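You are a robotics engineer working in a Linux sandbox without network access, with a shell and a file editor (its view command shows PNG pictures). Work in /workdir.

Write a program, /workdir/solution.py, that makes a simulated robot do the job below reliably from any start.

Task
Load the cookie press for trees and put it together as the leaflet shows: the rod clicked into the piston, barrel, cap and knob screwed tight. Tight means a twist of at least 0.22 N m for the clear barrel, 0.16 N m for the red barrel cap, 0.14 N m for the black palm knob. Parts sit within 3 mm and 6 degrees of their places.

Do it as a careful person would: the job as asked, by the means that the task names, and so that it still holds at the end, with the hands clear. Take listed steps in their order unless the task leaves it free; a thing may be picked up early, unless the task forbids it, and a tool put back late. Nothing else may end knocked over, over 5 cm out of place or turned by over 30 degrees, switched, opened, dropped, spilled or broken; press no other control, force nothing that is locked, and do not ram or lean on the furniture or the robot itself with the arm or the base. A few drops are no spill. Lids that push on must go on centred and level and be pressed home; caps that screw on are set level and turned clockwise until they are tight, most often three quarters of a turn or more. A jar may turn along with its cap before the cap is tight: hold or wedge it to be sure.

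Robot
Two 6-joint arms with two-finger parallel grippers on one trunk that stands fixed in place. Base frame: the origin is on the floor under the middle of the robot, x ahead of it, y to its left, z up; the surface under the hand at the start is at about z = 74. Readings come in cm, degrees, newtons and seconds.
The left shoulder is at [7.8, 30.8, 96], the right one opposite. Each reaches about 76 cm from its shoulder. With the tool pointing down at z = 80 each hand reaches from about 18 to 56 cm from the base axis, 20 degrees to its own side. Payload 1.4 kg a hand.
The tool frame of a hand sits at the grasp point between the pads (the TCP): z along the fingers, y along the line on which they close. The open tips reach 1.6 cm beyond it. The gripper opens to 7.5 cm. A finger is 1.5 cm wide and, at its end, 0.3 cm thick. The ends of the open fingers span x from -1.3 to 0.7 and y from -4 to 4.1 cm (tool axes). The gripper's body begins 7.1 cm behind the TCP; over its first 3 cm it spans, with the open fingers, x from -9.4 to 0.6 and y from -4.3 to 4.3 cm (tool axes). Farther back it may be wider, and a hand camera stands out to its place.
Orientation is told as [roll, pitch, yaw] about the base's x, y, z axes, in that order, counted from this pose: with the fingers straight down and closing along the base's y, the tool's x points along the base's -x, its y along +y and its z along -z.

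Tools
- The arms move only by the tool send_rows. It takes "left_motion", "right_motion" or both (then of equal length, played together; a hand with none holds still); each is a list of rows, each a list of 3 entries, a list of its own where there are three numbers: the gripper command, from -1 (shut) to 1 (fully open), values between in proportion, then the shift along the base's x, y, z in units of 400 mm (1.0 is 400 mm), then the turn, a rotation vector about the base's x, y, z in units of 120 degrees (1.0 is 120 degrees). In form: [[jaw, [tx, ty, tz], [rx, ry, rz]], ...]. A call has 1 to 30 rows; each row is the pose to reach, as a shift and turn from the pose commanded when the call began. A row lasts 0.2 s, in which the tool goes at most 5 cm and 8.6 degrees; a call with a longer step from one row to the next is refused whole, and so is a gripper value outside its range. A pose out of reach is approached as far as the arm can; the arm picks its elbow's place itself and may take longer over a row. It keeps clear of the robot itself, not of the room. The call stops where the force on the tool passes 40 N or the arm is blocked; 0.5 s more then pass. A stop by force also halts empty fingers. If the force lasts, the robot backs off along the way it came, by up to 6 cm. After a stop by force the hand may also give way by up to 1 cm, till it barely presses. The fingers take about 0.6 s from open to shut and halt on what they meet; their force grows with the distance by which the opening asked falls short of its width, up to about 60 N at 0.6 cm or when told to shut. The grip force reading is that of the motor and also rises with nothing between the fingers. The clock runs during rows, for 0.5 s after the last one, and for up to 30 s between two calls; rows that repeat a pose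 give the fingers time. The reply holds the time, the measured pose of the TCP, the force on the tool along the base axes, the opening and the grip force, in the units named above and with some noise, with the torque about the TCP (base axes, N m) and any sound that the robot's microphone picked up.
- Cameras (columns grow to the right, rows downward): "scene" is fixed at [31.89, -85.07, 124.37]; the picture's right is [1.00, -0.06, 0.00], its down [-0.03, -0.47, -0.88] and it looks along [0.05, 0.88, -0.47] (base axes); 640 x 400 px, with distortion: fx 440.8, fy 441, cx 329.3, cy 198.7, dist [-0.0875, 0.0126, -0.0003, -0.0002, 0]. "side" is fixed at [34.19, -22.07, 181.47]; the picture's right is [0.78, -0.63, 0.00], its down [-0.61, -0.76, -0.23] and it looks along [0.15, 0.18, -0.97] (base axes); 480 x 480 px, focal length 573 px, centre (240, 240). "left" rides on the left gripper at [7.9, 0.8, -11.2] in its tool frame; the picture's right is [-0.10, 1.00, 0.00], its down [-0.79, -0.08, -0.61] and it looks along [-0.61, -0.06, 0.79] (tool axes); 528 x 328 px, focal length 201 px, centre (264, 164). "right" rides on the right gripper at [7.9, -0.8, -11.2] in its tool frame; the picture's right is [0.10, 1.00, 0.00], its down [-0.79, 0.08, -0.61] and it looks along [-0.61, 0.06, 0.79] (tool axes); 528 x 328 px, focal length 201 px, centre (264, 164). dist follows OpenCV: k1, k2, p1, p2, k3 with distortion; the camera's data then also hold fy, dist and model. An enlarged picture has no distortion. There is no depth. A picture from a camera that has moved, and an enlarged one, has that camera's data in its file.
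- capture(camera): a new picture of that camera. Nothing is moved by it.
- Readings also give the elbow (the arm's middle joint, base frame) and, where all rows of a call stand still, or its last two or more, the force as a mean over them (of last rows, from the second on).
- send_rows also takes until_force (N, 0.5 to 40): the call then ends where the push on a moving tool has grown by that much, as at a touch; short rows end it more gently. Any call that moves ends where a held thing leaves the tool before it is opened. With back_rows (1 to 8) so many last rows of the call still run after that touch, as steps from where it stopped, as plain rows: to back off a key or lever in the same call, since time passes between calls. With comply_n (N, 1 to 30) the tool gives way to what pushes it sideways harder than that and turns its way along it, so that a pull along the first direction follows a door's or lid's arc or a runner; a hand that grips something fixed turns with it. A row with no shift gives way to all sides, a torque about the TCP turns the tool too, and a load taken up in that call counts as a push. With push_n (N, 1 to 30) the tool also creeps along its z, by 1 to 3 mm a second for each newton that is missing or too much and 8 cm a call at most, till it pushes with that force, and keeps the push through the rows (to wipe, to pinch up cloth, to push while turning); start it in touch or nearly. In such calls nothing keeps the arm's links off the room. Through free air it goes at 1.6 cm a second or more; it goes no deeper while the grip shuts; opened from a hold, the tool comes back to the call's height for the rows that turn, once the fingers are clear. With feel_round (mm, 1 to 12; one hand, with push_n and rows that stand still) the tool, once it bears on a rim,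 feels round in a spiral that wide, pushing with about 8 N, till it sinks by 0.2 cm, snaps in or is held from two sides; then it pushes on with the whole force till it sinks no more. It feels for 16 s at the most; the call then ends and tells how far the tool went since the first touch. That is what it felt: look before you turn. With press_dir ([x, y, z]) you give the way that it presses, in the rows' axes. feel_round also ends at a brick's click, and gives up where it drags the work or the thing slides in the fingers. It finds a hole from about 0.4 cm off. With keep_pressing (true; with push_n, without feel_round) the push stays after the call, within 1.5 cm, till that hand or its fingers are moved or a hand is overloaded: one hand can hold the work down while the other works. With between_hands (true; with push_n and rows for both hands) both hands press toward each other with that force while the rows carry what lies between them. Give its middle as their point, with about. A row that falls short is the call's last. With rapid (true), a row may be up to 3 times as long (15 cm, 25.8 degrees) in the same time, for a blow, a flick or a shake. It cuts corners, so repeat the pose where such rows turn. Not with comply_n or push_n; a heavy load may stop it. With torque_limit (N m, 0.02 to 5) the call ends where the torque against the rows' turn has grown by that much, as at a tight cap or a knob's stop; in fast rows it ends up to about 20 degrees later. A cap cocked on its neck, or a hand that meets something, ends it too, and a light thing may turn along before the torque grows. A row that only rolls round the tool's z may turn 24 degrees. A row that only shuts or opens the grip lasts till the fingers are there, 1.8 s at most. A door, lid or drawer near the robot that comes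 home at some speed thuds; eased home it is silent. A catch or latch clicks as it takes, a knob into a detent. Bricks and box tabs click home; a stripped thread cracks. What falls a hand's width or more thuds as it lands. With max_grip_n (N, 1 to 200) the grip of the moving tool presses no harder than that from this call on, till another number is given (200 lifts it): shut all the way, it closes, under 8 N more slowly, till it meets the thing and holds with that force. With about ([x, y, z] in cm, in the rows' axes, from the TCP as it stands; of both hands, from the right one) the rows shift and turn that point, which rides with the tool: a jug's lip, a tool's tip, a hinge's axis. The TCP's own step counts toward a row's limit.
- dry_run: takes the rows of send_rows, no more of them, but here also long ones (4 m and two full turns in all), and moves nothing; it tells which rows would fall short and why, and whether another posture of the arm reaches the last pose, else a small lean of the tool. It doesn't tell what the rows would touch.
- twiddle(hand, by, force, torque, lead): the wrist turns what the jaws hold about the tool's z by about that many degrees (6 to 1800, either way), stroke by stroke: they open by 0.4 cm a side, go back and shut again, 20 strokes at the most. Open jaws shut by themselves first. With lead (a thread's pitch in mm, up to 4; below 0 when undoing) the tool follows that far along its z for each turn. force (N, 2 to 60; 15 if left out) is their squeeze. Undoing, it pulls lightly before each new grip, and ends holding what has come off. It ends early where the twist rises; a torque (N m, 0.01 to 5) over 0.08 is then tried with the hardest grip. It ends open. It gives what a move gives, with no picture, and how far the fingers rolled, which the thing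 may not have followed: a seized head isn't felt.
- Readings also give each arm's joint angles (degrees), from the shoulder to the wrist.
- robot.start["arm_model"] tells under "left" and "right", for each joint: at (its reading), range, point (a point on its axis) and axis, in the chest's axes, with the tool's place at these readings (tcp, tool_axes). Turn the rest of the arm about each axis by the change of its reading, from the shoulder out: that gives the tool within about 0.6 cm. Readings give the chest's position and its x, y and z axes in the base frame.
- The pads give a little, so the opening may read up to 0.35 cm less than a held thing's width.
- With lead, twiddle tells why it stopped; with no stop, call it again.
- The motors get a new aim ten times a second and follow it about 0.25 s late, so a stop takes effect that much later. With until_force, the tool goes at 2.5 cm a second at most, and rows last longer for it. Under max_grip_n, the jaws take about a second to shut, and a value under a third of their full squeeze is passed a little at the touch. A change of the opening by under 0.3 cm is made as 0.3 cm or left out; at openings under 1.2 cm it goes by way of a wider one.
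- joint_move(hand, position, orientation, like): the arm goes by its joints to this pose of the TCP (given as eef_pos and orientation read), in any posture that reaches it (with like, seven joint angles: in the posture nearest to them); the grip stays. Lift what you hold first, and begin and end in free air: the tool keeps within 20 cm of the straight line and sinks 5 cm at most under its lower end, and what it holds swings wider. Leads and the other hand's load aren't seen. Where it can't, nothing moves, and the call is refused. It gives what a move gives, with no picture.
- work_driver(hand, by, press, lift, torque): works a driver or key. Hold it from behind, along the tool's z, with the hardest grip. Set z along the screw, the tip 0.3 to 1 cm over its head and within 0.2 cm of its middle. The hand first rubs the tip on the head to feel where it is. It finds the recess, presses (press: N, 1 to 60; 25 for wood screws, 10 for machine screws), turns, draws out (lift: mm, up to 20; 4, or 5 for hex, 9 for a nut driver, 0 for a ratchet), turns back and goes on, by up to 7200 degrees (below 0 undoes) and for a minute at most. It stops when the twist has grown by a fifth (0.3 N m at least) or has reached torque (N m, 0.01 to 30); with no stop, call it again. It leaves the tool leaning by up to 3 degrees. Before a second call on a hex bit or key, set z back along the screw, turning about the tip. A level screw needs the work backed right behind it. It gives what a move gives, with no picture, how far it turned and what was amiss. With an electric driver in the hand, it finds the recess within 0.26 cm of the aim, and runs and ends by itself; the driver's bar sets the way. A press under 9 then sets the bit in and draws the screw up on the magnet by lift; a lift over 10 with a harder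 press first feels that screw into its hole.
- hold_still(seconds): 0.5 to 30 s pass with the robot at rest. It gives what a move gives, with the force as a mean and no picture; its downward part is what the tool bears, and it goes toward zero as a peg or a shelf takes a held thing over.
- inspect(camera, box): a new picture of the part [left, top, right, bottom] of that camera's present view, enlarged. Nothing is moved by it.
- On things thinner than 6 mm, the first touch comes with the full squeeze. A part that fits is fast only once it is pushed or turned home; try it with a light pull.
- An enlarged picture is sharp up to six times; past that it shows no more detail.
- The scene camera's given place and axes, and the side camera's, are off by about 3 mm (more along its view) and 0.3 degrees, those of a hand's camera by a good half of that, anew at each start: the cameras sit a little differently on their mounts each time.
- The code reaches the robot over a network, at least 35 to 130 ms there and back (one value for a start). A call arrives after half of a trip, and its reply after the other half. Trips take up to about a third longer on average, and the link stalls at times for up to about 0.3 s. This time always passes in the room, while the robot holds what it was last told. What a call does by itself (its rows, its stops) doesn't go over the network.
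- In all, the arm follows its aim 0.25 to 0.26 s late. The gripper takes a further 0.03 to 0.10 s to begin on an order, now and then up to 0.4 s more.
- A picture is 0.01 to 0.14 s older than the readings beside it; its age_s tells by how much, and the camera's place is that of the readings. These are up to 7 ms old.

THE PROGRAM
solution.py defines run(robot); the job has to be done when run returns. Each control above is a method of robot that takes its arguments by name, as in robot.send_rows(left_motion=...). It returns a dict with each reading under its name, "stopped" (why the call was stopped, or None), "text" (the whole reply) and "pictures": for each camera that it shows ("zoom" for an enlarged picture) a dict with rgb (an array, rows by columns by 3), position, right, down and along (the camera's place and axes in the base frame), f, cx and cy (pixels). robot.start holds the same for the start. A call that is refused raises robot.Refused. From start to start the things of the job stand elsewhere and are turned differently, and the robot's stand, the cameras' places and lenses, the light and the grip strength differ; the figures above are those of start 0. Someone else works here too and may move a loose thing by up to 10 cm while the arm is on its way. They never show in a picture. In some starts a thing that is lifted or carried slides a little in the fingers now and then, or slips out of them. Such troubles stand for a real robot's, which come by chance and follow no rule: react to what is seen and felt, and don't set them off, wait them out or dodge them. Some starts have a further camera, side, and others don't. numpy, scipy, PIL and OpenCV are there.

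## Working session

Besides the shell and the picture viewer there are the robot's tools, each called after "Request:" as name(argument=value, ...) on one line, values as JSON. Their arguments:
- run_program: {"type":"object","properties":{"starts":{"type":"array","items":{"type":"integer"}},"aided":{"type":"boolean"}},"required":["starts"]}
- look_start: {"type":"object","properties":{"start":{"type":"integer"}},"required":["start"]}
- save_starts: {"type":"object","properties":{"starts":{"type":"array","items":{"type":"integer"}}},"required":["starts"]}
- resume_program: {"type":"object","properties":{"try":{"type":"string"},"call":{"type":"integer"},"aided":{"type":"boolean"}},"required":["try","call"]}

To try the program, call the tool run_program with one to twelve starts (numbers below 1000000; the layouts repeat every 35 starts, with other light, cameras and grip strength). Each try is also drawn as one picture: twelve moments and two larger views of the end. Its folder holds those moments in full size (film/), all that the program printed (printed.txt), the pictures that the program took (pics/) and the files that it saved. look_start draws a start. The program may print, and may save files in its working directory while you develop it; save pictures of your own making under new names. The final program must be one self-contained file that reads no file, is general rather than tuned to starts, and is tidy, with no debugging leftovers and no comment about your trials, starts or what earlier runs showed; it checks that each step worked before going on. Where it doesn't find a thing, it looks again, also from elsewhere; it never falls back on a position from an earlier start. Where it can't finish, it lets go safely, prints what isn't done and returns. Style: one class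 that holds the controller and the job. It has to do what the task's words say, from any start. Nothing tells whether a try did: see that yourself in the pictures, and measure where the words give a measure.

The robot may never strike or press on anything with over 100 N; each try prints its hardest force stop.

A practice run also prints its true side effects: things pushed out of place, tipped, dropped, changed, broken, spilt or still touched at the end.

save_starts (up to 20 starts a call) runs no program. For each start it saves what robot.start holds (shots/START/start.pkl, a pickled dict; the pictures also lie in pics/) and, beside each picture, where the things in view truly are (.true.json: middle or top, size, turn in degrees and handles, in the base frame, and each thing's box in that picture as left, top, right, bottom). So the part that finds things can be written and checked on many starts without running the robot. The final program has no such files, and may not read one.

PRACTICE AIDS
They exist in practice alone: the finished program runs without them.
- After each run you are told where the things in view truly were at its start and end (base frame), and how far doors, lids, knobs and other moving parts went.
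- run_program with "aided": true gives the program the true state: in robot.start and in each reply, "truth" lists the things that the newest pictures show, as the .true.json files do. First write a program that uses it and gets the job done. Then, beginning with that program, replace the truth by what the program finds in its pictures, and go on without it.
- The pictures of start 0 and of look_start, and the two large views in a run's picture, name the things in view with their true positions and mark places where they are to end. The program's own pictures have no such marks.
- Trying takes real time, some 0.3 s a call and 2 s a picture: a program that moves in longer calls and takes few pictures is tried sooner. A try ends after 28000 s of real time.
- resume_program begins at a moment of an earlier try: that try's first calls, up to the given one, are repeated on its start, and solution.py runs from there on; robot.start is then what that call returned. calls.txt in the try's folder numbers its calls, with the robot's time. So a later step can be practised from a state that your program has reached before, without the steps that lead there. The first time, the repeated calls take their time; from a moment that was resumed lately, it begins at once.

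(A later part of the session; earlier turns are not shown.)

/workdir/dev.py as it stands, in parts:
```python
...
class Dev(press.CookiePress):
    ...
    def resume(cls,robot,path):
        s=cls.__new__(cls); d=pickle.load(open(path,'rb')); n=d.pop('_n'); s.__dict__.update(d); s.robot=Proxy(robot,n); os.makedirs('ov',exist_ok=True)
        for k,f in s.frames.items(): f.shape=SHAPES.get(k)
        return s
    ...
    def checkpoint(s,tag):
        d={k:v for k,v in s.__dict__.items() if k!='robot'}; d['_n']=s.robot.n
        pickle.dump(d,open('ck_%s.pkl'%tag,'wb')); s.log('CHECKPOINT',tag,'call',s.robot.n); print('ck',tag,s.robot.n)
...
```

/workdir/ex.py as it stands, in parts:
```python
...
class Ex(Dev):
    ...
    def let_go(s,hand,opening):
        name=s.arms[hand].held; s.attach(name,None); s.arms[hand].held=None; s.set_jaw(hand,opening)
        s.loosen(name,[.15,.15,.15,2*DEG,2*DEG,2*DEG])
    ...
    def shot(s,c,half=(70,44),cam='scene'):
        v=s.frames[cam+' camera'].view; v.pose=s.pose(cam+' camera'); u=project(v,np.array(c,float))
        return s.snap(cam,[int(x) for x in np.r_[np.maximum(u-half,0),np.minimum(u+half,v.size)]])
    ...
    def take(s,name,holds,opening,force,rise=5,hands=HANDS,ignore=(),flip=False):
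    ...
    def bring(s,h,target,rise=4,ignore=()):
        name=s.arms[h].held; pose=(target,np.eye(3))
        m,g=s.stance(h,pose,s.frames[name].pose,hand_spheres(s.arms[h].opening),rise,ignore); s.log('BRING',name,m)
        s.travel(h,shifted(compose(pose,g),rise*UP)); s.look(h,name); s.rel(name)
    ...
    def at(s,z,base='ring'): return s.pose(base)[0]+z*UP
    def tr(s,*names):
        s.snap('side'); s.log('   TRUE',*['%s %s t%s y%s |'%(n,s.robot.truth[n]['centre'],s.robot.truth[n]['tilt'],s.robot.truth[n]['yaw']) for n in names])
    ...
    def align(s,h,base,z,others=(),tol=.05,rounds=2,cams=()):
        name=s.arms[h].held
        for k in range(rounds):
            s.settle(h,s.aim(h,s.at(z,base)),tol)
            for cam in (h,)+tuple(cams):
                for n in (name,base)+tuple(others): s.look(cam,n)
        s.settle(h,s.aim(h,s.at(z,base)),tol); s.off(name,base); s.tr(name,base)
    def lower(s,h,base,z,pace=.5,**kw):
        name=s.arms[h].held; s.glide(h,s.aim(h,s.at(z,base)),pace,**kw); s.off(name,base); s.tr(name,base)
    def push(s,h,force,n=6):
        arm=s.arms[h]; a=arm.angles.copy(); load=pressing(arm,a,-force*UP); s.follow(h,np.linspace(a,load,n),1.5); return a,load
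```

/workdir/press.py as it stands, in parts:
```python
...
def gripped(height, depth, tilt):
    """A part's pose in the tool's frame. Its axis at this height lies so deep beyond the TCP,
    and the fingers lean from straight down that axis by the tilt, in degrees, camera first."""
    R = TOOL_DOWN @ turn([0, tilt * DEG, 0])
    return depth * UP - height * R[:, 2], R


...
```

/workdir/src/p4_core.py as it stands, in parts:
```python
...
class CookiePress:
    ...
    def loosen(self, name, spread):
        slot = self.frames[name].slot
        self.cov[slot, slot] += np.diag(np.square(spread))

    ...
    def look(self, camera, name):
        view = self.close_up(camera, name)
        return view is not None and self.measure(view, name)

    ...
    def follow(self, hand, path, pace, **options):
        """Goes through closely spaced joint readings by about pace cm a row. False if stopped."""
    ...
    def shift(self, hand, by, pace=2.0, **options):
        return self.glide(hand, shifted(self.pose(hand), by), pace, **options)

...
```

```bash
cd /workdir && ./lg runs/020_start0 1 190 | grep -v "TEXT \[\]" | grep -v "n2 j-1.00 d\[.\{0,20\}\]  p"; ls runs/020_start0/ov
```

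```text
#291 t338 send l n12 j-0.28 d[-4.37 40.55  8.83]  p [26.22, 37.5, 100.5] F [-1.7, -1.4, -2.0] T [0.02, -0.02, 0.03] w 2.71 g 0.1  
TAKE rod 4.531867616985767 ('right',) (2,)
#292 t340 send r n2 j0.07 d[0. 0. 0.]  p [26.4, -37.77, 100.27] F [0.0, -0.6, 0.0] T [0.01, 0.01, 0.0] w 3.96 g 0.0  
#293 t344 send r n13 j0.07 d[ 28.52  26.27 -10.99]  p [54.94, -11.34, 89.6] F [0.9, 0.7, 0.9] T [0.0, 0.05, 0.0] w 3.96 g 0.0  
  @294 right rod sup 0.84 sur 6 rod c[ 55.01 -12.04  80.1 ] tilt 0.0 true [55.0, -12.0, 80.1] tilt 0 yaw -90.0
  @295 scene rod sup 0.82 sur 1 rod c[ 54.97 -12.04  80.09] tilt 0.0 true [55.0, -12.0, 80.1] tilt 0 yaw -90.0
#296 t346 send r n5 j0.07 d[-0.09 -0.51 -5.54]  p [54.71, -11.76, 84.02] F [-3.5, -2.1, 0.7] T [0.01, 0.06, 0.02] w 3.96 g 0.1  
  @297 right rod sup 0.81 sur 5 rod c[ 54.97 -12.05  80.1 ] tilt 0.1 true [55.0, -12.0, 80.1] tilt 0 yaw -90.0
#298 t347 send r n4 j0.07 d[ 0.11 -0.24 -1.  ]  p [54.9, -11.87, 83.1] F [0.7, -0.2, 0.5] T [-0.02, 0.02, 0.04] w 3.96 g 0.0  
#299 t349 send r n2 j-1.00 d[0. 0. 0.] {'max_grip_n': 60} p [54.96, -11.92, 83.13] F [0.5, 0.7, 0.9] T [-0.02, 0.1, -0.01] w 1.1 g 60.2  
  @300 right rod sup 0.76 sur 2 rod c[ 55.06 -11.99  80.15] tilt 1.3 true [55.0, -11.9, 80.1] tilt 1 yaw -90.0
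   in hand rod [4.07 0.02 7.29] axis [-0.51  0.01 -0.86]
#301 t350 send r n5 j-1.00 d[ 0.01 -0.01  6.01]  p [54.38, -12.18, 87.78] F [-1.6, 0.0, -1.3] T [0.0, -0.01, 0.0] w 1.1 g 60.4  
  @302 right rod sup 0.89 sur 4 rod c[ 54.38 -12.37  84.81] tilt 2.5 true [54.3, -12.2, 84.7] tilt 2 yaw -90.0
   in hand rod [3.98 0.04 7.31] axis [-0.51  0.01 -0.86]
BRING rod 5.157542519182699
#303 t354 send r n12 j-1.00 d[-23.79   9.21   8.85]  p [30.95, -3.22, 97.36] F [2.2, 1.1, 0.0] T [0.03, 0.04, 0.0] w 1.08 g 60.3  
  @304 right rod sup 0.78 sur 5 rod c[31.02 -3.62 94.36] tilt 0.4 true [31.1, -3.5, 94.1] tilt 1 yaw -60.0
   in hand rod [3.98 0.04 7.31] axis [-0.5   0.01 -0.86]
#305 t355 send r n3 j-1.00 d[-0.42  0.24 -2.77]  p [30.41, -2.93, 94.87] F [0.3, 0.0, -0.8] T [0.01, 0.06, 0.04] w 1.08 g 60.0  
  @312 right rod sup 0.82 sur 9 rod c[30.55 -3.49 91.48] tilt 0.3 true [30.6, -3.4, 91.3] tilt 0 yaw -60.0
  @313 right piston sup 0.83 sur 2 piston c[30.62 -3.38 84.26] tilt 0.3 true [30.6, -3.3, 84.2] tilt 0 yaw 116.0
  @314 right barrel sup 0.85 sur 1 barrel c[30.63 -3.35 80.64] tilt 0.3 true [30.6, -3.2, 80.5] tilt 0 yaw 137.0
  @319 right rod sup 0.81 sur 5 rod c[30.65 -3.4  91.42] tilt 0.2 true [30.6, -3.2, 91.2] tilt 0 yaw -60.0
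  @320 right piston sup 0.85 sur 1 piston c[30.62 -3.38 84.26] tilt 0.3 true [30.6, -3.3, 84.2] tilt 0 yaw 116.0
  @321 right barrel sup 0.86 sur 1 barrel c[30.63 -3.35 80.64] tilt 0.3 true [30.6, -3.2, 80.5] tilt 0 yaw 137.0
   OFF rod [-0.01 -0.01  2.89] tilt 0.2
   TRUE rod [30.6, -3.3, 91.3] t0 y-60.0 | piston [30.6, -3.3, 84.2] t0 y116.0 |
CHECKPOINT rod_above call 327
#329 t373 send r n8 j-1.00 d[ 0.03 -0.02 -1.7 ]  p [30.47, -3.07, 92.93] F [-2.6, -2.9, -1.8] T [0.04, -0.03, -0.03] w 1.08 g 59.9  
   OFF rod [-0.07 -0.07  1.34] tilt 0.4
   TRUE rod [30.5, -3.4, 89.8] t1 y-60.0 | piston [30.6, -3.3, 84.2] t0 y116.0 |
  @331 right rod sup 0.83 sur 2 rod c[30.5  -3.4  89.98] tilt 0.3 true [30.5, -3.4, 89.8] tilt 1 yaw -60.0
  @332 right piston sup 0.85 sur 1 piston c[30.63 -3.38 84.26] tilt 0.3 true [30.6, -3.3, 84.2] tilt 0 yaw 116.0
#333 t375 send r n3 j-1.00 d[-1.06 -1.17 -1.57]  p [30.44, -3.08, 92.62] F [-0.2, 0.4, 2.0] T [0.08, -0.04, -0.02] w 1.08 g 60.2  
   TRUE rod [30.5, -3.3, 89.5] t0 y-60.0 | piston [30.6, -3.3, 84.2] t0 y115.0 | dough [30.6, -3.1, 79.3] t0 y66.0 |
   OFF rod [-0.12 -0.15  1.03] tilt 0.4
#335 t376 send r n3 j-1.00 d[1.02 1.13 1.27]  p [30.57, -2.99, 92.7] F [-0.6, -0.9, -0.5] T [0.01, -0.01, 0.01] w 1.08 g 60.2  
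#336 t378 send r n5 j-1.00 d[-2.17 -2.4  -2.99]  p [30.46, -3.1, 92.4] F [-2.2, -0.8, 4.8] T [0.06, -0.05, -0.04] w 1.08 g 60.1  
   TRUE rod [30.6, -3.3, 89.4] t1 y-60.0 | piston [30.6, -3.3, 84.0] t0 y115.0 | dough [30.6, -3.1, 79.2] t0 y66.0 |
   OFF rod [-0.15 -0.16  0.81] tilt 0.7
#338 t379 send r n5 j-1.00 d[2.06 2.29 2.69]  p [30.5, -2.95, 92.66] F [-1.8, -2.2, 1.5] T [0.0, 0.03, 0.0] w 1.08 g 60.1  
#339 t381 send r n6 j-1.00 d[-3.31 -3.67 -4.25]  p [30.33, -3.19, 92.2] F [0.6, 1.2, 12.3] T [0.05, -0.01, -0.02] w 1.08 g 59.5  
   TRUE rod [30.6, -3.4, 89.3] t1 y-60.0 | piston [30.6, -3.3, 84.0] t0 y115.0 | dough [30.6, -3.1, 79.2] t0 y66.0 |
   OFF rod [-0.31 -0.28  0.62] tilt 0.9
#341 t383 send r n6 j-1.00 d[3.14 3.43 3.79]  p [30.55, -3.06, 92.61] F [-1.0, -0.2, 1.2] T [-0.07, 0.0, -0.02] w 1.08 g 60.5  
#342 t385 send r n8 j-1.00 d[-4.55 -5.03 -5.39]  p [30.17, -3.18, 92.13] F [-1.0, -1.4, 19.5] T [-0.06, 0.07, 0.04] w 1.08 g 59.7  {'heard': 'snap'}
    TEXT ['heard: snap']
   TRUE rod [30.6, -3.3, 89.4] t1 y-60.0 | piston [30.6, -3.3, 84.1] t0 y115.0 | dough [30.6, -3.1, 79.3] t0 y66.0 |
   OFF rod [-0.47 -0.28  0.55] tilt 0.9
#344 t387 send r n7 j-1.00 d[4.17 4.91 4.91]  p [30.44, -2.95, 92.52] F [-0.8, -1.7, 2.5] T [-0.05, 0.0, -0.03] w 1.08 g 59.4  
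#345 t390 send r n9 j-1.00 d[-5.75 -6.4  -6.34]  p [30.06, -3.34, 91.55] F [-1.2, 0.2, 23.4] T [-0.05, 0.03, -0.04] w 1.08 g 60.0  
   TRUE rod [30.6, -3.3, 89.4] t1 y-60.0 | piston [30.6, -3.2, 84.1] t0 y115.0 | dough [30.7, -3.1, 79.3] t0 y66.0 |
   OFF rod [-0.67 -0.55 -0.03] tilt 1.9
#347 t392 send r n8 j-1.00 d[5.37 6.01 5.37]  p [30.45, -2.86, 92.46] F [-1.3, -1.7, 6.1] T [-0.1, 0.06, -0.02] w 1.08 g 60.3  
#348 t395 send r n11 j-1.00 d[-7.34 -8.16 -7.35]  p [30.04, -3.18, 91.36] F [-2.4, -0.3, 36.1] T [-0.13, 0.03, 0.0] w 1.08 g 59.7  
   TRUE rod [30.7, -3.1, 89.3] t0 y-60.0 | piston [30.7, -3.1, 84.1] t0 y115.0 | dough [30.7, -3.0, 79.3] t0 y66.0 |
   OFF rod [-0.73 -0.46 -0.21] tilt 2.4
#350 t397 send r n10 j-1.00 d[6.93 7.84 6.25]  p [30.48, -2.7, 92.39] F [-2.2, -1.5, 10.7] T [-0.11, 0.08, 0.03] w 1.08 g 60.1  
#351 t400 send r n12 j-1.00 d[-8.76 -9.77 -8.05]  p [30.67, -2.58, 92.47] F [-0.3, -1.2, 3.8] T [-0.03, -0.01, -0.03] w 1.08 g 60.4 stopped in row 10 (right hand): the force on the tool pass
    TEXT ['stops so far: 1, the hardest at 41 N', 'stopped in row 10 (right hand): the force on the tool passed its limit at 41 N (the readings are from after the stop); the commanded pose i
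   TRUE rod [30.9, -3.0, 89.4] t0 y-60.0 | piston [30.8, -3.0, 84.2] t0 y115.0 | dough [30.8, -2.9, 79.3] t0 y66.0 |
   OFF rod [0.07 0.34 0.88] tilt 0.6
#353 t403 send r n13 j-1.00 d[8.95 9.89 8.13]  p [38.63, 6.44, 98.59] F [-0.4, -2.0, -0.9] T [0.01, -0.01, 0.02] w 1.08 g 59.8  
    TEXT ['stops so far: 1, the hardest at 41 N']
  @354 right rod sup 0.62 sur 1 rod c[39.51  7.08 95.75] tilt 27.4 true [39.6, 7.2, 95.5] tilt 28 yaw -57.0
#356 t405 send r n4 j-1.00 d[ 0. -0.  1.]  p [38.67, 6.52, 99.14] F [-0.4, -0.3, -2.6] T [0.01, -0.01, -0.01] w 1.08 g 60.2  
    TEXT ['stops so far: 1, the hardest at 41 N']
   TRUE rod [39.6, 7.2, 96.0] t28 y-57.0 | piston [41.2, 9.1, 91.4] t28 y118.0 | dough [36.9, 4.1, 79.3] t0 y67.0 |
  @358 right rod sup 0.63 sur 1 rod c[39.59  7.18 96.28] tilt 27.0 true [39.6, 7.2, 96.0] tilt 28 yaw -57.0
#359 t406 send r n4 j-1.00 d[-0.  0. -1.]  p [38.7, 6.52, 98.76] F [-0.3, 0.3, -1.2] T [-0.01, 0.04, 0.01] w 1.08 g 59.6  
    TEXT ['stops so far: 1, the hardest at 41 N']
   TRUE rod [39.6, 7.3, 95.7] t28 y-57.0 | piston [41.2, 9.1, 91.1] t28 y118.0 | dough [36.9, 4.1, 79.3] t0 y67.0 |
#361 t408 send r n2 j-0.20 d[0. 0. 0.]  p [38.89, 6.66, 99.06] F [0.2, 1.0, -0.6] T [-0.02, 0.05, -0.03] w 2.97 g 0.0  {'heard': 'thud'}
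    TEXT ['heard: thud', 'stops so far: 1, the hardest at 41 N']
#362 t410 send r n6 j-0.20 d[ 0.02 -0.03  7.01]  p [39.12, 6.88, 106.06] F [-0.3, -0.2, -0.6] T [-0.03, -0.02, 0.0] w 2.97 g 0.0  
    TEXT ['stops so far: 1, the hardest at 41 N']
   TRUE rod [46.6, 15.7, 75.3] t99 y-45.0 | piston [42.9, 12.1, 76.1] t99 y136.0 | dough [36.7, 3.8, 79.3] t0 y68.0 |
  @364 right rod sup 0.07 sur 3 REJECT rod c[39.58  7.19 95.94] tilt 27.7 true [46.6, 15.7, 75.3] tilt 99 yaw -45.0
  @365 scene rod sup 0.10 sur 1 REJECT rod c[39.58  7.19 95.94] tilt 27.7 true [46.6, 15.7, 75.3] tilt 99 yaw -45.0
CHECKPOINT rod call 365
294_rod.png
295_rod.png
297_rod.png
300_rod.png
302_rod.png
304_rod.png
312_rod.png
313_piston.png
314_barrel.png
319_rod.png
320_piston.png
321_barrel.png
331_rod.png
332_piston.png
354_rod.png
358_rod.png
364_rod.png
365_rod.png
```

```bash
cd /workdir
cat > solution.py <<'E'
import sys; sys.path.insert(0,'/workdir')
from ex import *
def run(robot):
    s=Ex.resume(robot,'/workdir/runs/020_start0/ck_rod_above.pkl'); h='right'; arm=s.arms[h]
    s.lower(h,'piston',0.8,.3); a,load=s.push(h,17); s.follow(h,np.linspace(load,arm.angles,6),1.5)
    s.let_go(h,3); s.shift(h,7*UP); s.add('rod','piston',(.8*UP,np.eye(3)),[.02,.02,.03,.005,.005,.005]); s.loosen('piston',[.07,.07,.03,.01,.01,.01]); s.look(h,'rod'); s.look('scene','rod'); s.look(h,'barrel'); s.tr('rod','piston','barrel')
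    s.take('cap',[gripped(.55,1.6-.0,t) for t in (14,)],7.5,40,5,hands=(h,))
    s.bring(h,s.at(11.5,'rod'),2,('rod',)); s.checkpoint('cap_above')
    s.align(h,'rod',11.6,('barrel',)); s.shot(s.at(11,'rod'),(54,34)); s.robot.verbose=True
    for z in (10,9.2,8.5,7.5,5,2.5):
        s.lower(h,'rod',z,.4); s.look(h,'cap'); s.look(h,'rod'); s.look(h,'barrel')
        if arm.force[2]>4: return
    s.checkpoint('cap_low')
    for z in (10,9.5,9.2): s.lower(h,'barrel',z,.3); s.look(h,'cap')
    s.checkpoint('cap_on'); s.shot(s.at(11,'barrel'),(54,34))
E
```

```text
(no output)
```

Request:
resume_program(try="020_start0", call=327, aided=true)

```text
start 0: the program ran to its end; ended at 429 s after 80 calls; force stops 0; side effects: cp head is still touched; cp rod is still touched; picture: runs/021_start0/film.png
truly, at the start (base frame, cm): foot ring middle [47.3, -2.7, 75.3], turned -17.0 degrees; green tree disc middle [39.0, 31.0, 76.3], turned -90.0 degrees; dough log middle [58.7, 9.8, 77.8], turned 96.0 degrees; white piston middle [39.5, 10.5, 75.1], turned 33.0 degrees; orange stop collar middle [33.0, -26.9, 75.2], turned 61.0 degrees; clear barrel middle [48.3, 10.8, 76.6], turned 106.0 degrees; steel rod middle [55.0, -12.0, 80.1], turned -90.0 degrees; red barrel cap middle [46.9, -37.3, 75.0], turned -166.0 degrees; black palm knob middle [49.4, -21.6, 75.4], turned 46.0 degrees; yellow star disc middle [39.0, 39.5, 76.3], turned -90.0 degrees; pink heart disc middle [39.0, 22.5, 76.3], turned -90.0 degrees; white coaster middle [54.0, 35.0, 74.3], turned -90.0 degrees
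truly, at the end (base frame, cm): foot ring middle [30.6, -3.2, 75.3], turned 99.0 degrees; green tree disc middle [30.6, -3.2, 75.3], turned -39.0 degrees; dough log middle [30.7, -3.1, 79.3], turned 66.0 degrees; white piston middle [30.7, -3.1, 84.2], turned 116.0 degrees; orange stop collar middle [33.0, -26.9, 75.2], turned 61.0 degrees; clear barrel middle [30.6, -3.2, 80.5], turned 137.0 degrees; steel rod middle [30.6, -3.2, 89.4], turned -60.0 degrees; red barrel cap middle [30.7, -3.1, 87.3], turned -106.0 degrees; black palm knob middle [49.4, -21.6, 75.4], turned 46.0 degrees; yellow star disc middle [39.0, 39.5, 76.3], turned -90.0 degrees; pink heart disc middle [39.0, 22.5, 76.3], turned -90.0 degrees; white coaster middle [54.0, 35.0, 74.3], turned -90.0 degrees
ck cap_above 352
ck cap_low 397
ck cap_on 406
```

```bash
cd /workdir && ./lg runs/021_start0 1 170 | grep -v "TEXT \[\]" | grep -v "n2 j-1.00 d\[.\{0,20\}\]  p"; ls runs/021_start0/ov
```

```text
#328 t374 send r n9 j-1.00 d[ 0.03 -0.02 -2.1 ]  p [30.43, -2.98, 92.69] F [-0.8, -0.5, -0.3] T [-0.03, 0.01, 0.0] w 1.1 g 60.6  
   OFF rod [-0.09  0.    1.1 ] tilt 0.2
   TRUE rod [30.5, -3.3, 89.5] t0 y-60.0 | piston [30.5, -3.2, 84.2] t0 y116.0 |
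#330 t376 send r n8 j-1.00 d[-4.83 -5.35 -5.64]  p [30.14, -3.17, 92.14] F [2.2, 0.4, 16.9] T [0.05, -0.07, 0.03] w 1.1 g 59.7  {'heard': 'snap'}
#331 t378 send r n8 j-1.00 d[4.54 5.16 5.09]  p [30.52, -3.01, 92.58] F [0.2, 0.7, 1.7] T [-0.06, 0.03, -0.02] w 1.08 g 59.9  
#332 t379 send r n2 j-0.20 d[0. 0. 0.]  p [30.51, -3.01, 92.57] F [0.2, 0.8, 0.7] T [-0.05, -0.03, -0.01] w 2.97 g 0.1  
#333 t381 send r n6 j-0.20 d[ 0.03 -0.02  7.01]  p [30.37, -3.05, 98.98] F [-1.1, -1.6, -0.9] T [0.03, -0.05, -0.01] w 2.97 g 0.1  
  @334 right rod sup 0.88 sur 1 rod c[30.62 -3.37 89.45] tilt 0.2 true [30.6, -3.2, 89.4] tilt 0 yaw -60.0
  @335 scene rod sup 0.82 sur 2 rod c[30.59 -3.4  89.4 ] tilt 0.2 true [30.6, -3.2, 89.4] tilt 0 yaw -60.0
  @336 right barrel sup 0.84 sur 0 barrel c[30.62 -3.35 80.62] tilt 0.3 true [30.6, -3.2, 80.5] tilt 0 yaw 137.0
   TRUE rod [30.6, -3.2, 89.4] t0 y-60.0 | piston [30.6, -3.2, 84.2] t0 y116.0 | barrel [30.6, -3.2, 80.5] t0 y137.0 |
TAKE cap 3.7519424339468395 ('right',) (0,)
#338 t383 send r n2 j1.00 d[0. 0. 0.]  p [30.43, -3.01, 99.24] F [1.5, 0.1, 0.3] T [0.0, -0.01, -0.01] w 7.5 g 0.0  
#339 t387 send r n16 j1.00 d[ 16.08 -33.98 -18.26]  p [46.6, -37.13, 81.47] F [1.4, -0.9, 2.6] T [0.0, 0.06, 0.0] w 7.5 g 0.0  
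  @340 right cap sup 0.82 sur 4 cap c[ 46.93 -37.25  75.05] tilt 0.0 true [46.9, -37.3, 75.0] tilt 0 yaw -166.0
  @341 scene cap sup 0.81 sur 1 cap c[ 46.92 -37.26  75.04] tilt 0.0 true [46.9, -37.3, 75.0] tilt 0 yaw -166.0
#342 t388 send r n4 j1.00 d[-0.05 -0.23 -4.44]  p [46.39, -37.18, 76.77] F [-4.5, 1.4, 1.7] T [0.03, -0.04, 0.07] w 7.5 g 0.0  
  @343 right cap sup 0.81 sur 4 cap c[ 46.92 -37.26  75.04] tilt 0.0 true [46.9, -37.3, 75.0] tilt 0 yaw -166.0
#344 t390 send r n3 j1.00 d[ 0.19 -0.26 -0.77]  p [46.75, -37.38, 75.94] F [0.2, 0.5, 0.1] T [0.04, 0.03, -0.03] w 7.5 g 0.0  
#345 t391 send r n2 j1.00 d[-0.23 -0.04  0.06]  p [46.36, -37.41, 75.77] F [1.4, 0.0, -0.1] T [-0.03, 0.03, 0.02] w 7.5 g 0.1  
#346 t392 send r n2 j1.00 d[0.16 0.01 0.23]  p [46.41, -37.4, 75.92] F [0.8, 1.0, -1.0] T [0.01, 0.02, -0.01] w 7.5 g 0.0  
#347 t394 send r n2 j-1.00 d[0. 0. 0.] {'max_grip_n': 40} p [46.4, -37.44, 76.01] F [-0.3, 0.2, 0.2] T [0.0, 0.02, 0.01] w 5.9 g 35.5  
  @348 right cap sup 0.81 sur 1 cap c[ 46.91 -37.34  75.09] tilt 0.4 true [46.9, -37.2, 75.1] tilt 0 yaw -166.0
   in hand cap [-0.05  0.09  2.09] axis [-0.24 -0.   -0.97]
#349 t395 send r n5 j-1.00 d[0.01 0.01 5.02]  p [46.23, -37.37, 80.69] F [-2.3, 0.7, -0.5] T [0.02, 0.0, 0.0] w 5.9 g 35.2  
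  @350 right cap sup 0.80 sur 1 cap c[ 46.79 -37.34  79.79] tilt 0.8 true [46.8, -37.2, 79.8] tilt 1 yaw -166.0
   in hand cap [-0.06  0.09  2.11] axis [-0.24 -0.   -0.97]
BRING cap 5.15748278311636
#351 t400 send r n21 j-1.00 d[-16.05  34.14  18.68]  p [30.7, -3.33, 99.55] F [1.5, 1.5, 1.1] T [0.01, 0.01, 0.01] w 5.9 g 35.1  
  @352 right cap sup 0.76 sur 0 cap c[31.19 -3.37 98.58] tilt 0.5 true [31.1, -3.3, 98.5] tilt 1 yaw -106.0
   in hand cap [-0.06  0.09  2.11] axis [-0.24 -0.   -0.97]
CHECKPOINT cap_above call 352
#353 t402 send r n3 j-1.00 d[-0.6   0.04 -2.05]  p [30.03, -3.39, 97.63] F [1.3, 2.4, 0.8] T [-0.02, 0.01, 0.01] w 5.9 g 35.6  
  @360 right cap sup 0.77 sur 0 cap c[30.57 -3.26 96.5 ] tilt 0.2 true [30.5, -3.2, 96.4] tilt 0 yaw -106.0
  @361 right rod sup 0.91 sur 0 rod c[30.6  -3.37 89.38] tilt 0.2 true [30.6, -3.2, 89.4] tilt 0 yaw -60.0
  @362 right barrel sup 0.83 sur 1 barrel c[30.63 -3.33 80.6 ] tilt 0.2 true [30.6, -3.2, 80.5] tilt 0 yaw 137.0
  @363 right cap sup 0.76 sur 0 cap c[30.64 -3.32 96.48] tilt 0.2 true [30.6, -3.2, 96.4] tilt 0 yaw -106.0
  @364 right rod sup 0.93 sur 3 rod c[30.61 -3.36 89.38] tilt 0.2 true [30.6, -3.2, 89.4] tilt 0 yaw -60.0
  @365 right barrel sup 0.84 sur 0 barrel c[30.63 -3.33 80.6 ] tilt 0.2 true [30.6, -3.2, 80.5] tilt 0 yaw 137.0
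   OFF cap [ 0.03  0.03 11.56] tilt 0.2
   TRUE cap [30.6, -3.2, 96.4] t0 y-106.0 | rod [30.6, -3.2, 89.4] t0 y-60.0 |
#368 t411 send r n6 j-1.00 d[-0.03 -0.03 -1.56]  p [30.16, -3.17, 96.13] F [0.2, 1.3, 0.6] T [-0.01, 0.02, -0.02] w 5.9 g 35.2  
   OFF cap [ 0.02  0.06 10.23] tilt 0.1
   TRUE cap [30.6, -3.2, 95.1] t0 y-106.0 | rod [30.6, -3.2, 89.4] t0 y-60.0 |
  @370 right cap sup 0.76 sur 0 cap c[30.64 -3.29 95.16] tilt 0.0 true [30.6, -3.2, 95.1] tilt 0 yaw -106.0
  @371 right rod sup 0.90 sur 0 rod c[30.61 -3.36 89.38] tilt 0.1 true [30.6, -3.2, 89.4] tilt 0 yaw -60.0
  @372 right barrel sup 0.83 sur 1 barrel c[30.63 -3.33 80.6 ] tilt 0.2 true [30.6, -3.2, 80.5] tilt 0 yaw 137.0
#373 t413 send r n5 j-1.00 d[-0.04 -0.05 -1.03]  p [30.06, -3.27, 95.04] F [1.0, 1.3, 0.2] T [0.02, 0.04, -0.02] w 5.9 g 35.4  
   OFF cap [-0.08 -0.04  9.15] tilt 0.1
   TRUE cap [30.5, -3.3, 94.0] t0 y-106.0 | rod [30.6, -3.2, 89.4] t0 y-60.0 |
  @375 right cap sup 0.77 sur 0 cap c[30.56 -3.39 94.1 ] tilt 0.0 true [30.5, -3.3, 94.0] tilt 0 yaw -106.0
  @376 right rod sup 0.84 sur 1 rod c[30.61 -3.36 89.38] tilt 0.1 true [30.6, -3.2, 89.4] tilt 0 yaw -60.0
  @377 right barrel sup 0.83 sur 3 barrel c[30.63 -3.32 80.59] tilt 0.2 true [30.6, -3.2, 80.5] tilt 0 yaw 137.0
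#378 t415 send r n3 j-1.00 d[ 0.09  0.09 -0.58]  p [30.13, -3.17, 94.59] F [1.0, 1.3, -0.1] T [-0.01, 0.03, 0.0] w 5.9 g 35.6  
   OFF cap [-0.03  0.06  8.65] tilt 0.3
   TRUE cap [30.5, -3.2, 93.5] t0 y-106.0 | rod [30.6, -3.2, 89.4] t0 y-60.0 |
  @380 right cap sup 0.75 sur 0 cap c[30.62 -3.31 93.58] tilt 0.4 true [30.5, -3.2, 93.5] tilt 0 yaw -106.0
  @381 right rod sup 0.82 sur 2 rod c[30.61 -3.35 89.39] tilt 0.2 true [30.6, -3.2, 89.4] tilt 0 yaw -60.0
  @382 right barrel sup 0.82 sur 4 barrel c[30.62 -3.32 80.59] tilt 0.2 true [30.6, -3.2, 80.5] tilt 0 yaw 137.0
#383 t417 send r n5 j-1.00 d[ 0.02 -0.04 -1.13]  p [30.23, -3.16, 93.68] F [0.4, 0.0, 0.9] T [-0.02, 0.03, 0.0] w 5.9 g 35.4  
   OFF cap [0.04 0.09 7.73] tilt 0.6
   TRUE cap [30.6, -3.2, 92.6] t1 y-106.0 | rod [30.6, -3.2, 89.4] t0 y-60.0 |
  @385 right cap sup 0.76 sur 0 cap c[30.69 -3.28 92.67] tilt 0.5 true [30.6, -3.2, 92.6] tilt 1 yaw -106.0
  @386 right rod sup 0.78 sur 2 rod c[30.61 -3.34 89.39] tilt 0.2 true [30.6, -3.2, 89.4] tilt 0 yaw -60.0
  @387 right barrel sup 0.82 sur 8 barrel c[30.61 -3.32 80.58] tilt 0.2 true [30.6, -3.2, 80.5] tilt 0 yaw 137.0
#388 t420 send r n9 j-1.00 d[-0.08 -0.02 -2.69]  p [30.18, -3.21, 90.88] F [1.3, 0.2, -0.3] T [0.0, 0.02, 0.0] w 5.9 g 35.0  
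   OFF cap [0.   0.   4.91] tilt 0.2
   TRUE cap [30.6, -3.3, 89.8] t0 y-106.0 | rod [30.6, -3.2, 89.4] t0 y-60.0 |
  @390 right cap sup 0.74 sur 0 cap c[30.64 -3.32 89.86] tilt 0.2 true [30.6, -3.3, 89.8] tilt 0 yaw -106.0
  @391 right rod sup 0.69 sur 4 rod c[30.62 -3.32 89.38] tilt 0.2 true [30.6, -3.2, 89.4] tilt 0 yaw -60.0
  @392 right barrel sup 0.78 sur 2 barrel c[30.61 -3.31 80.58] tilt 0.2 true [30.6, -3.2, 80.5] tilt 0 yaw 137.0
#393 t423 send r n8 j-1.00 d[-0.04  0.09 -2.5 ]  p [30.17, -3.08, 88.49] F [0.1, 0.1, 0.1] T [0.0, 0.05, 0.01] w 5.9 g 35.3  
   OFF cap [0.01 0.06 2.61] tilt 0.3
   TRUE cap [30.7, -3.2, 87.4] t0 y-106.0 | rod [30.6, -3.2, 89.4] t0 y-60.0 |
  @395 right cap sup 0.75 sur 0 cap c[30.62 -3.27 87.48] tilt 0.2 true [30.6, -3.2, 87.4] tilt 0 yaw -106.0
  @396 right rod sup 0.64 sur 3 rod c[30.62 -3.32 89.38] tilt 0.2 true [30.6, -3.2, 89.4] tilt 0 yaw -60.0
  @397 right barrel sup 0.75 sur 8 barrel c[30.61 -3.31 80.59] tilt 0.2 true [30.6, -3.2, 80.5] tilt 0 yaw 137.0
CHECKPOINT cap_low call 397
#398 t425 send r n4 j-1.00 d[-0.01  0.07 -0.73]  p [30.23, -3.04, 88.36] F [0.0, 0.6, 5.8] T [-0.1, 0.02, 0.0] w 5.9 g 35.4  
   OFF cap [ 0.05  0.06 10.67] tilt 0.2
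   TRUE cap [30.7, -3.1, 87.4] t1 y-106.0 | barrel [30.6, -3.2, 80.5] t0 y137.0 |
  @400 right cap sup 0.76 sur 0 cap c[30.68 -3.29 87.32] tilt 0.3 true [30.7, -3.1, 87.4] tilt 1 yaw -106.0
#401 t427 send r n6 j-1.00 d[-0.09 -0.02 -1.18]  p [30.19, -2.94, 88.28] F [0.9, 0.3, 11.6] T [-0.19, 0.14, 0.01] w 5.9 g 35.3  
   OFF cap [ 0.03  0.19 10.61] tilt 0.9
   TRUE cap [30.7, -3.1, 87.4] t1 y-106.0 | barrel [30.6, -3.2, 80.5] t0 y137.0 |
  @403 right cap sup 0.74 sur 0 cap c[30.67 -3.14 87.23] tilt 0.9 true [30.7, -3.1, 87.4] tilt 1 yaw -106.0
#404 t429 send r n7 j-1.00 d[-0.07 -0.17 -1.4 ]  p [30.2, -2.95, 88.21] F [-2.5, -2.9, 17.4] T [-0.21, 0.17, -0.03] w 5.9 g 35.1  
   OFF cap [ 0.05  0.19 10.54] tilt 1.2
   TRUE cap [30.7, -3.1, 87.3] t2 y-106.0 | barrel [30.6, -3.2, 80.5] t0 y137.0 |
  @406 right cap sup 0.76 sur 0 cap c[30.65 -3.17 87.16] tilt 1.2 true [30.7, -3.1, 87.3] tilt 2 yaw -106.0
CHECKPOINT cap_on call 406
334_rod.png
335_rod.png
336_barrel.png
340_cap.png
341_cap.png
343_cap.png
348_cap.png
350_cap.png
352_cap.png
360_cap.png
361_rod.png
362_barrel.png
363_cap.png
364_rod.png
365_barrel.png
370_cap.png
371_rod.png
372_barrel.png
375_cap.png
376_rod.png
377_barrel.png
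380_cap.png
381_rod.png
382_barrel.png
385_cap.png
386_rod.png
387_barrel.png
390_cap.png
391_rod.png
392_barrel.png
395_cap.png
396_rod.png
397_barrel.png
400_cap.png
403_cap.png
406_cap.png
```

```bash
cd /workdir
python3 - <<'E'
import json,glob
import numpy as np
for k in (0,3,11,12,14,21):
    t=json.load(open(f'shots/{k}/pics/000_scene.true.json')) if glob.glob(f'shots/{k}/pics/000_scene.true.json') else None
    if t is None: print(glob.glob(f'shots/{k}/*')); break
    for o in (t if isinstance(t,list) else t['things']):
        if o['name'] in('leaflet',) or k==0: print(k,o)
E
ls shots/0 shots/0/pics; cat mont.py
```

```text
0 {'name': 'foot ring', 'centre': [47.3, -2.7, 75.3], 'size': [6.0, 6.0, 2.6], 'yaw': -17.0, 'tilt': 0, 'foot_top_z': [74.0, 76.6], 'box': [363, 205, 390, 229]}
0 {'name': 'green tree disc', 'centre': [39.0, 31.0, 76.3], 'size': [5.1, 5.1, 0.3], 'yaw': -90.0, 'tilt': 0, 'foot_top_z': [76.2, 76.5], 'box': [320, 150, 338, 158]}
0 {'name': 'dough log', 'centre': [58.7, 9.8, 77.8], 'size': [4.2, 4.2, 7.6], 'yaw': 96.0, 'tilt': 0, 'foot_top_z': [74.0, 81.6], 'box': [405, 163, 425, 198]}
0 {'name': 'white piston', 'centre': [39.5, 10.5, 75.1], 'size': [4.5, 4.5, 2.2], 'yaw': 33.0, 'tilt': 0, 'foot_top_z': [74.0, 76.2], 'box': [327, 185, 345, 199]}
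0 {'name': 'orange stop collar', 'centre': [33.0, -26.9, 75.2], 'size': [2.2, 2.2, 2.4], 'yaw': 61.0, 'tilt': 0, 'foot_top_z': [74.0, 76.4], 'box': [308, 283, 321, 303]}
0 {'name': 'clear barrel', 'centre': [48.3, 10.8, 76.6], 'size': [5.1, 5.1, 10.0], 'yaw': 106.0, 'tilt': 90, 'foot_top_z': [74.0, 79.1], 'box': [354, 167, 390, 202]}
0 {'name': 'steel rod', 'centre': [55.0, -12.0, 80.1], 'size': [1.2, 1.2, 11.0], 'yaw': -90.0, 'tilt': 0, 'foot_top_z': [74.6, 85.6], 'box': [419, 193, 429, 234]}
0 {'name': 'red barrel cap', 'centre': [46.9, -37.3, 75.0], 'size': [6.0, 6.0, 2.1], 'yaw': -166.0, 'tilt': 0, 'foot_top_z': [74.0, 76.1], 'box': [389, 318, 429, 354]}
0 {'name': 'black palm knob', 'centre': [49.4, -21.6, 75.4], 'size': [4.2, 4.2, 2.9], 'yaw': 46.0, 'tilt': 0, 'foot_top_z': [74.0, 76.9], 'box': [393, 258, 416, 279]}
0 {'name': 'yellow star disc', 'centre': [39.0, 39.5, 76.3], 'size': [5.1, 5.1, 0.3], 'yaw': -90.0, 'tilt': 0, 'foot_top_z': [76.2, 76.5], 'box': [319, 139, 335, 147]}
0 {'name': 'pink heart disc', 'centre': [39.0, 22.5, 76.3], 'size': [5.1, 5.1, 0.3], 'yaw': -90.0, 'tilt': 0, 'foot_top_z': [76.2, 76.5], 'box': [321, 162, 341, 170]}
0 {'name': 'white coaster', 'centre': [54.0, 35.0, 74.3], 'size': [8.4, 8.4, 0.7], 'yaw': -90.0, 'tilt': 0, 'foot_top_z': [74.0, 74.7], 'box': [365, 147, 393, 160]}
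11 {'name': 'leaflet', 'centre': [72.3, -2.0, 87.3], 'size': [42.0, 19.3, 26.5], 'yaw': -94.0, 'tilt': 0, 'foot_top_z': [74.0, 100.5], 'box': [373, 69, 554, 257]}
21 {'name': 'leaflet', 'centre': [66.3, -33.2, 87.3], 'size': [42.0, 19.3, 26.5], 'yaw': -139.0, 'tilt': 0, 'foot_top_z': [74.0, 100.5], 'box': [15, 104, 211, 277]}
shots/0:
pics
start.pkl

shots/0/pics:
000_left.json
000_left.png
000_left.true.json
000_right.json
000_right.png
000_right.true.json
000_scene.json
000_scene.png
000_scene.true.json
000_side.json
000_side.png
000_side.true.json
import sys
from PIL import Image, ImageDraw
def mont(files,out,cols=2,scale=1.0,label=True):
    ims=[Image.open(f).convert('RGB') for f in files]
    ims=[i.resize((int(i.width*scale),int(i.height*scale)),Image.LANCZOS) for i in ims]
    w=max(i.width for i in ims);h=max(i.height for i in ims)
    rows=(len(ims)+cols-1)//cols
    M=Image.new('RGB',(w*cols,h*rows))
    for k,i in enumerate(ims):
        if label: ImageDraw.Draw(i).text((3,3),'/'.join(files[k].split('/')[-3::2]),fill=(255,255,0))
        M.paste(i,((k%cols)*w,(k//cols)*h))
    M.save(out)
if __name__=='__main__':
    mont(sys.argv[4:],sys.argv[1],int(sys.argv[2]),float(sys.argv[3]))
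```

```bash
cd /workdir && python3 mont.py v/a.png 4 1 runs/020_start0/ov/294_rod.png runs/020_start0/ov/295_rod.png runs/020_start0/ov/302_rod.png runs/020_start0/ov/313_piston.png runs/021_start0/ov/360_cap.png runs/021_start0/ov/361_rod.png runs/021_start0/ov/395_cap.png runs/021_start0/ov/396_rod.png; python3 -c "
from PIL import Image; print(Image.open('/workdir/v/a.png').size)"
```

```text
(2560, 794)
```

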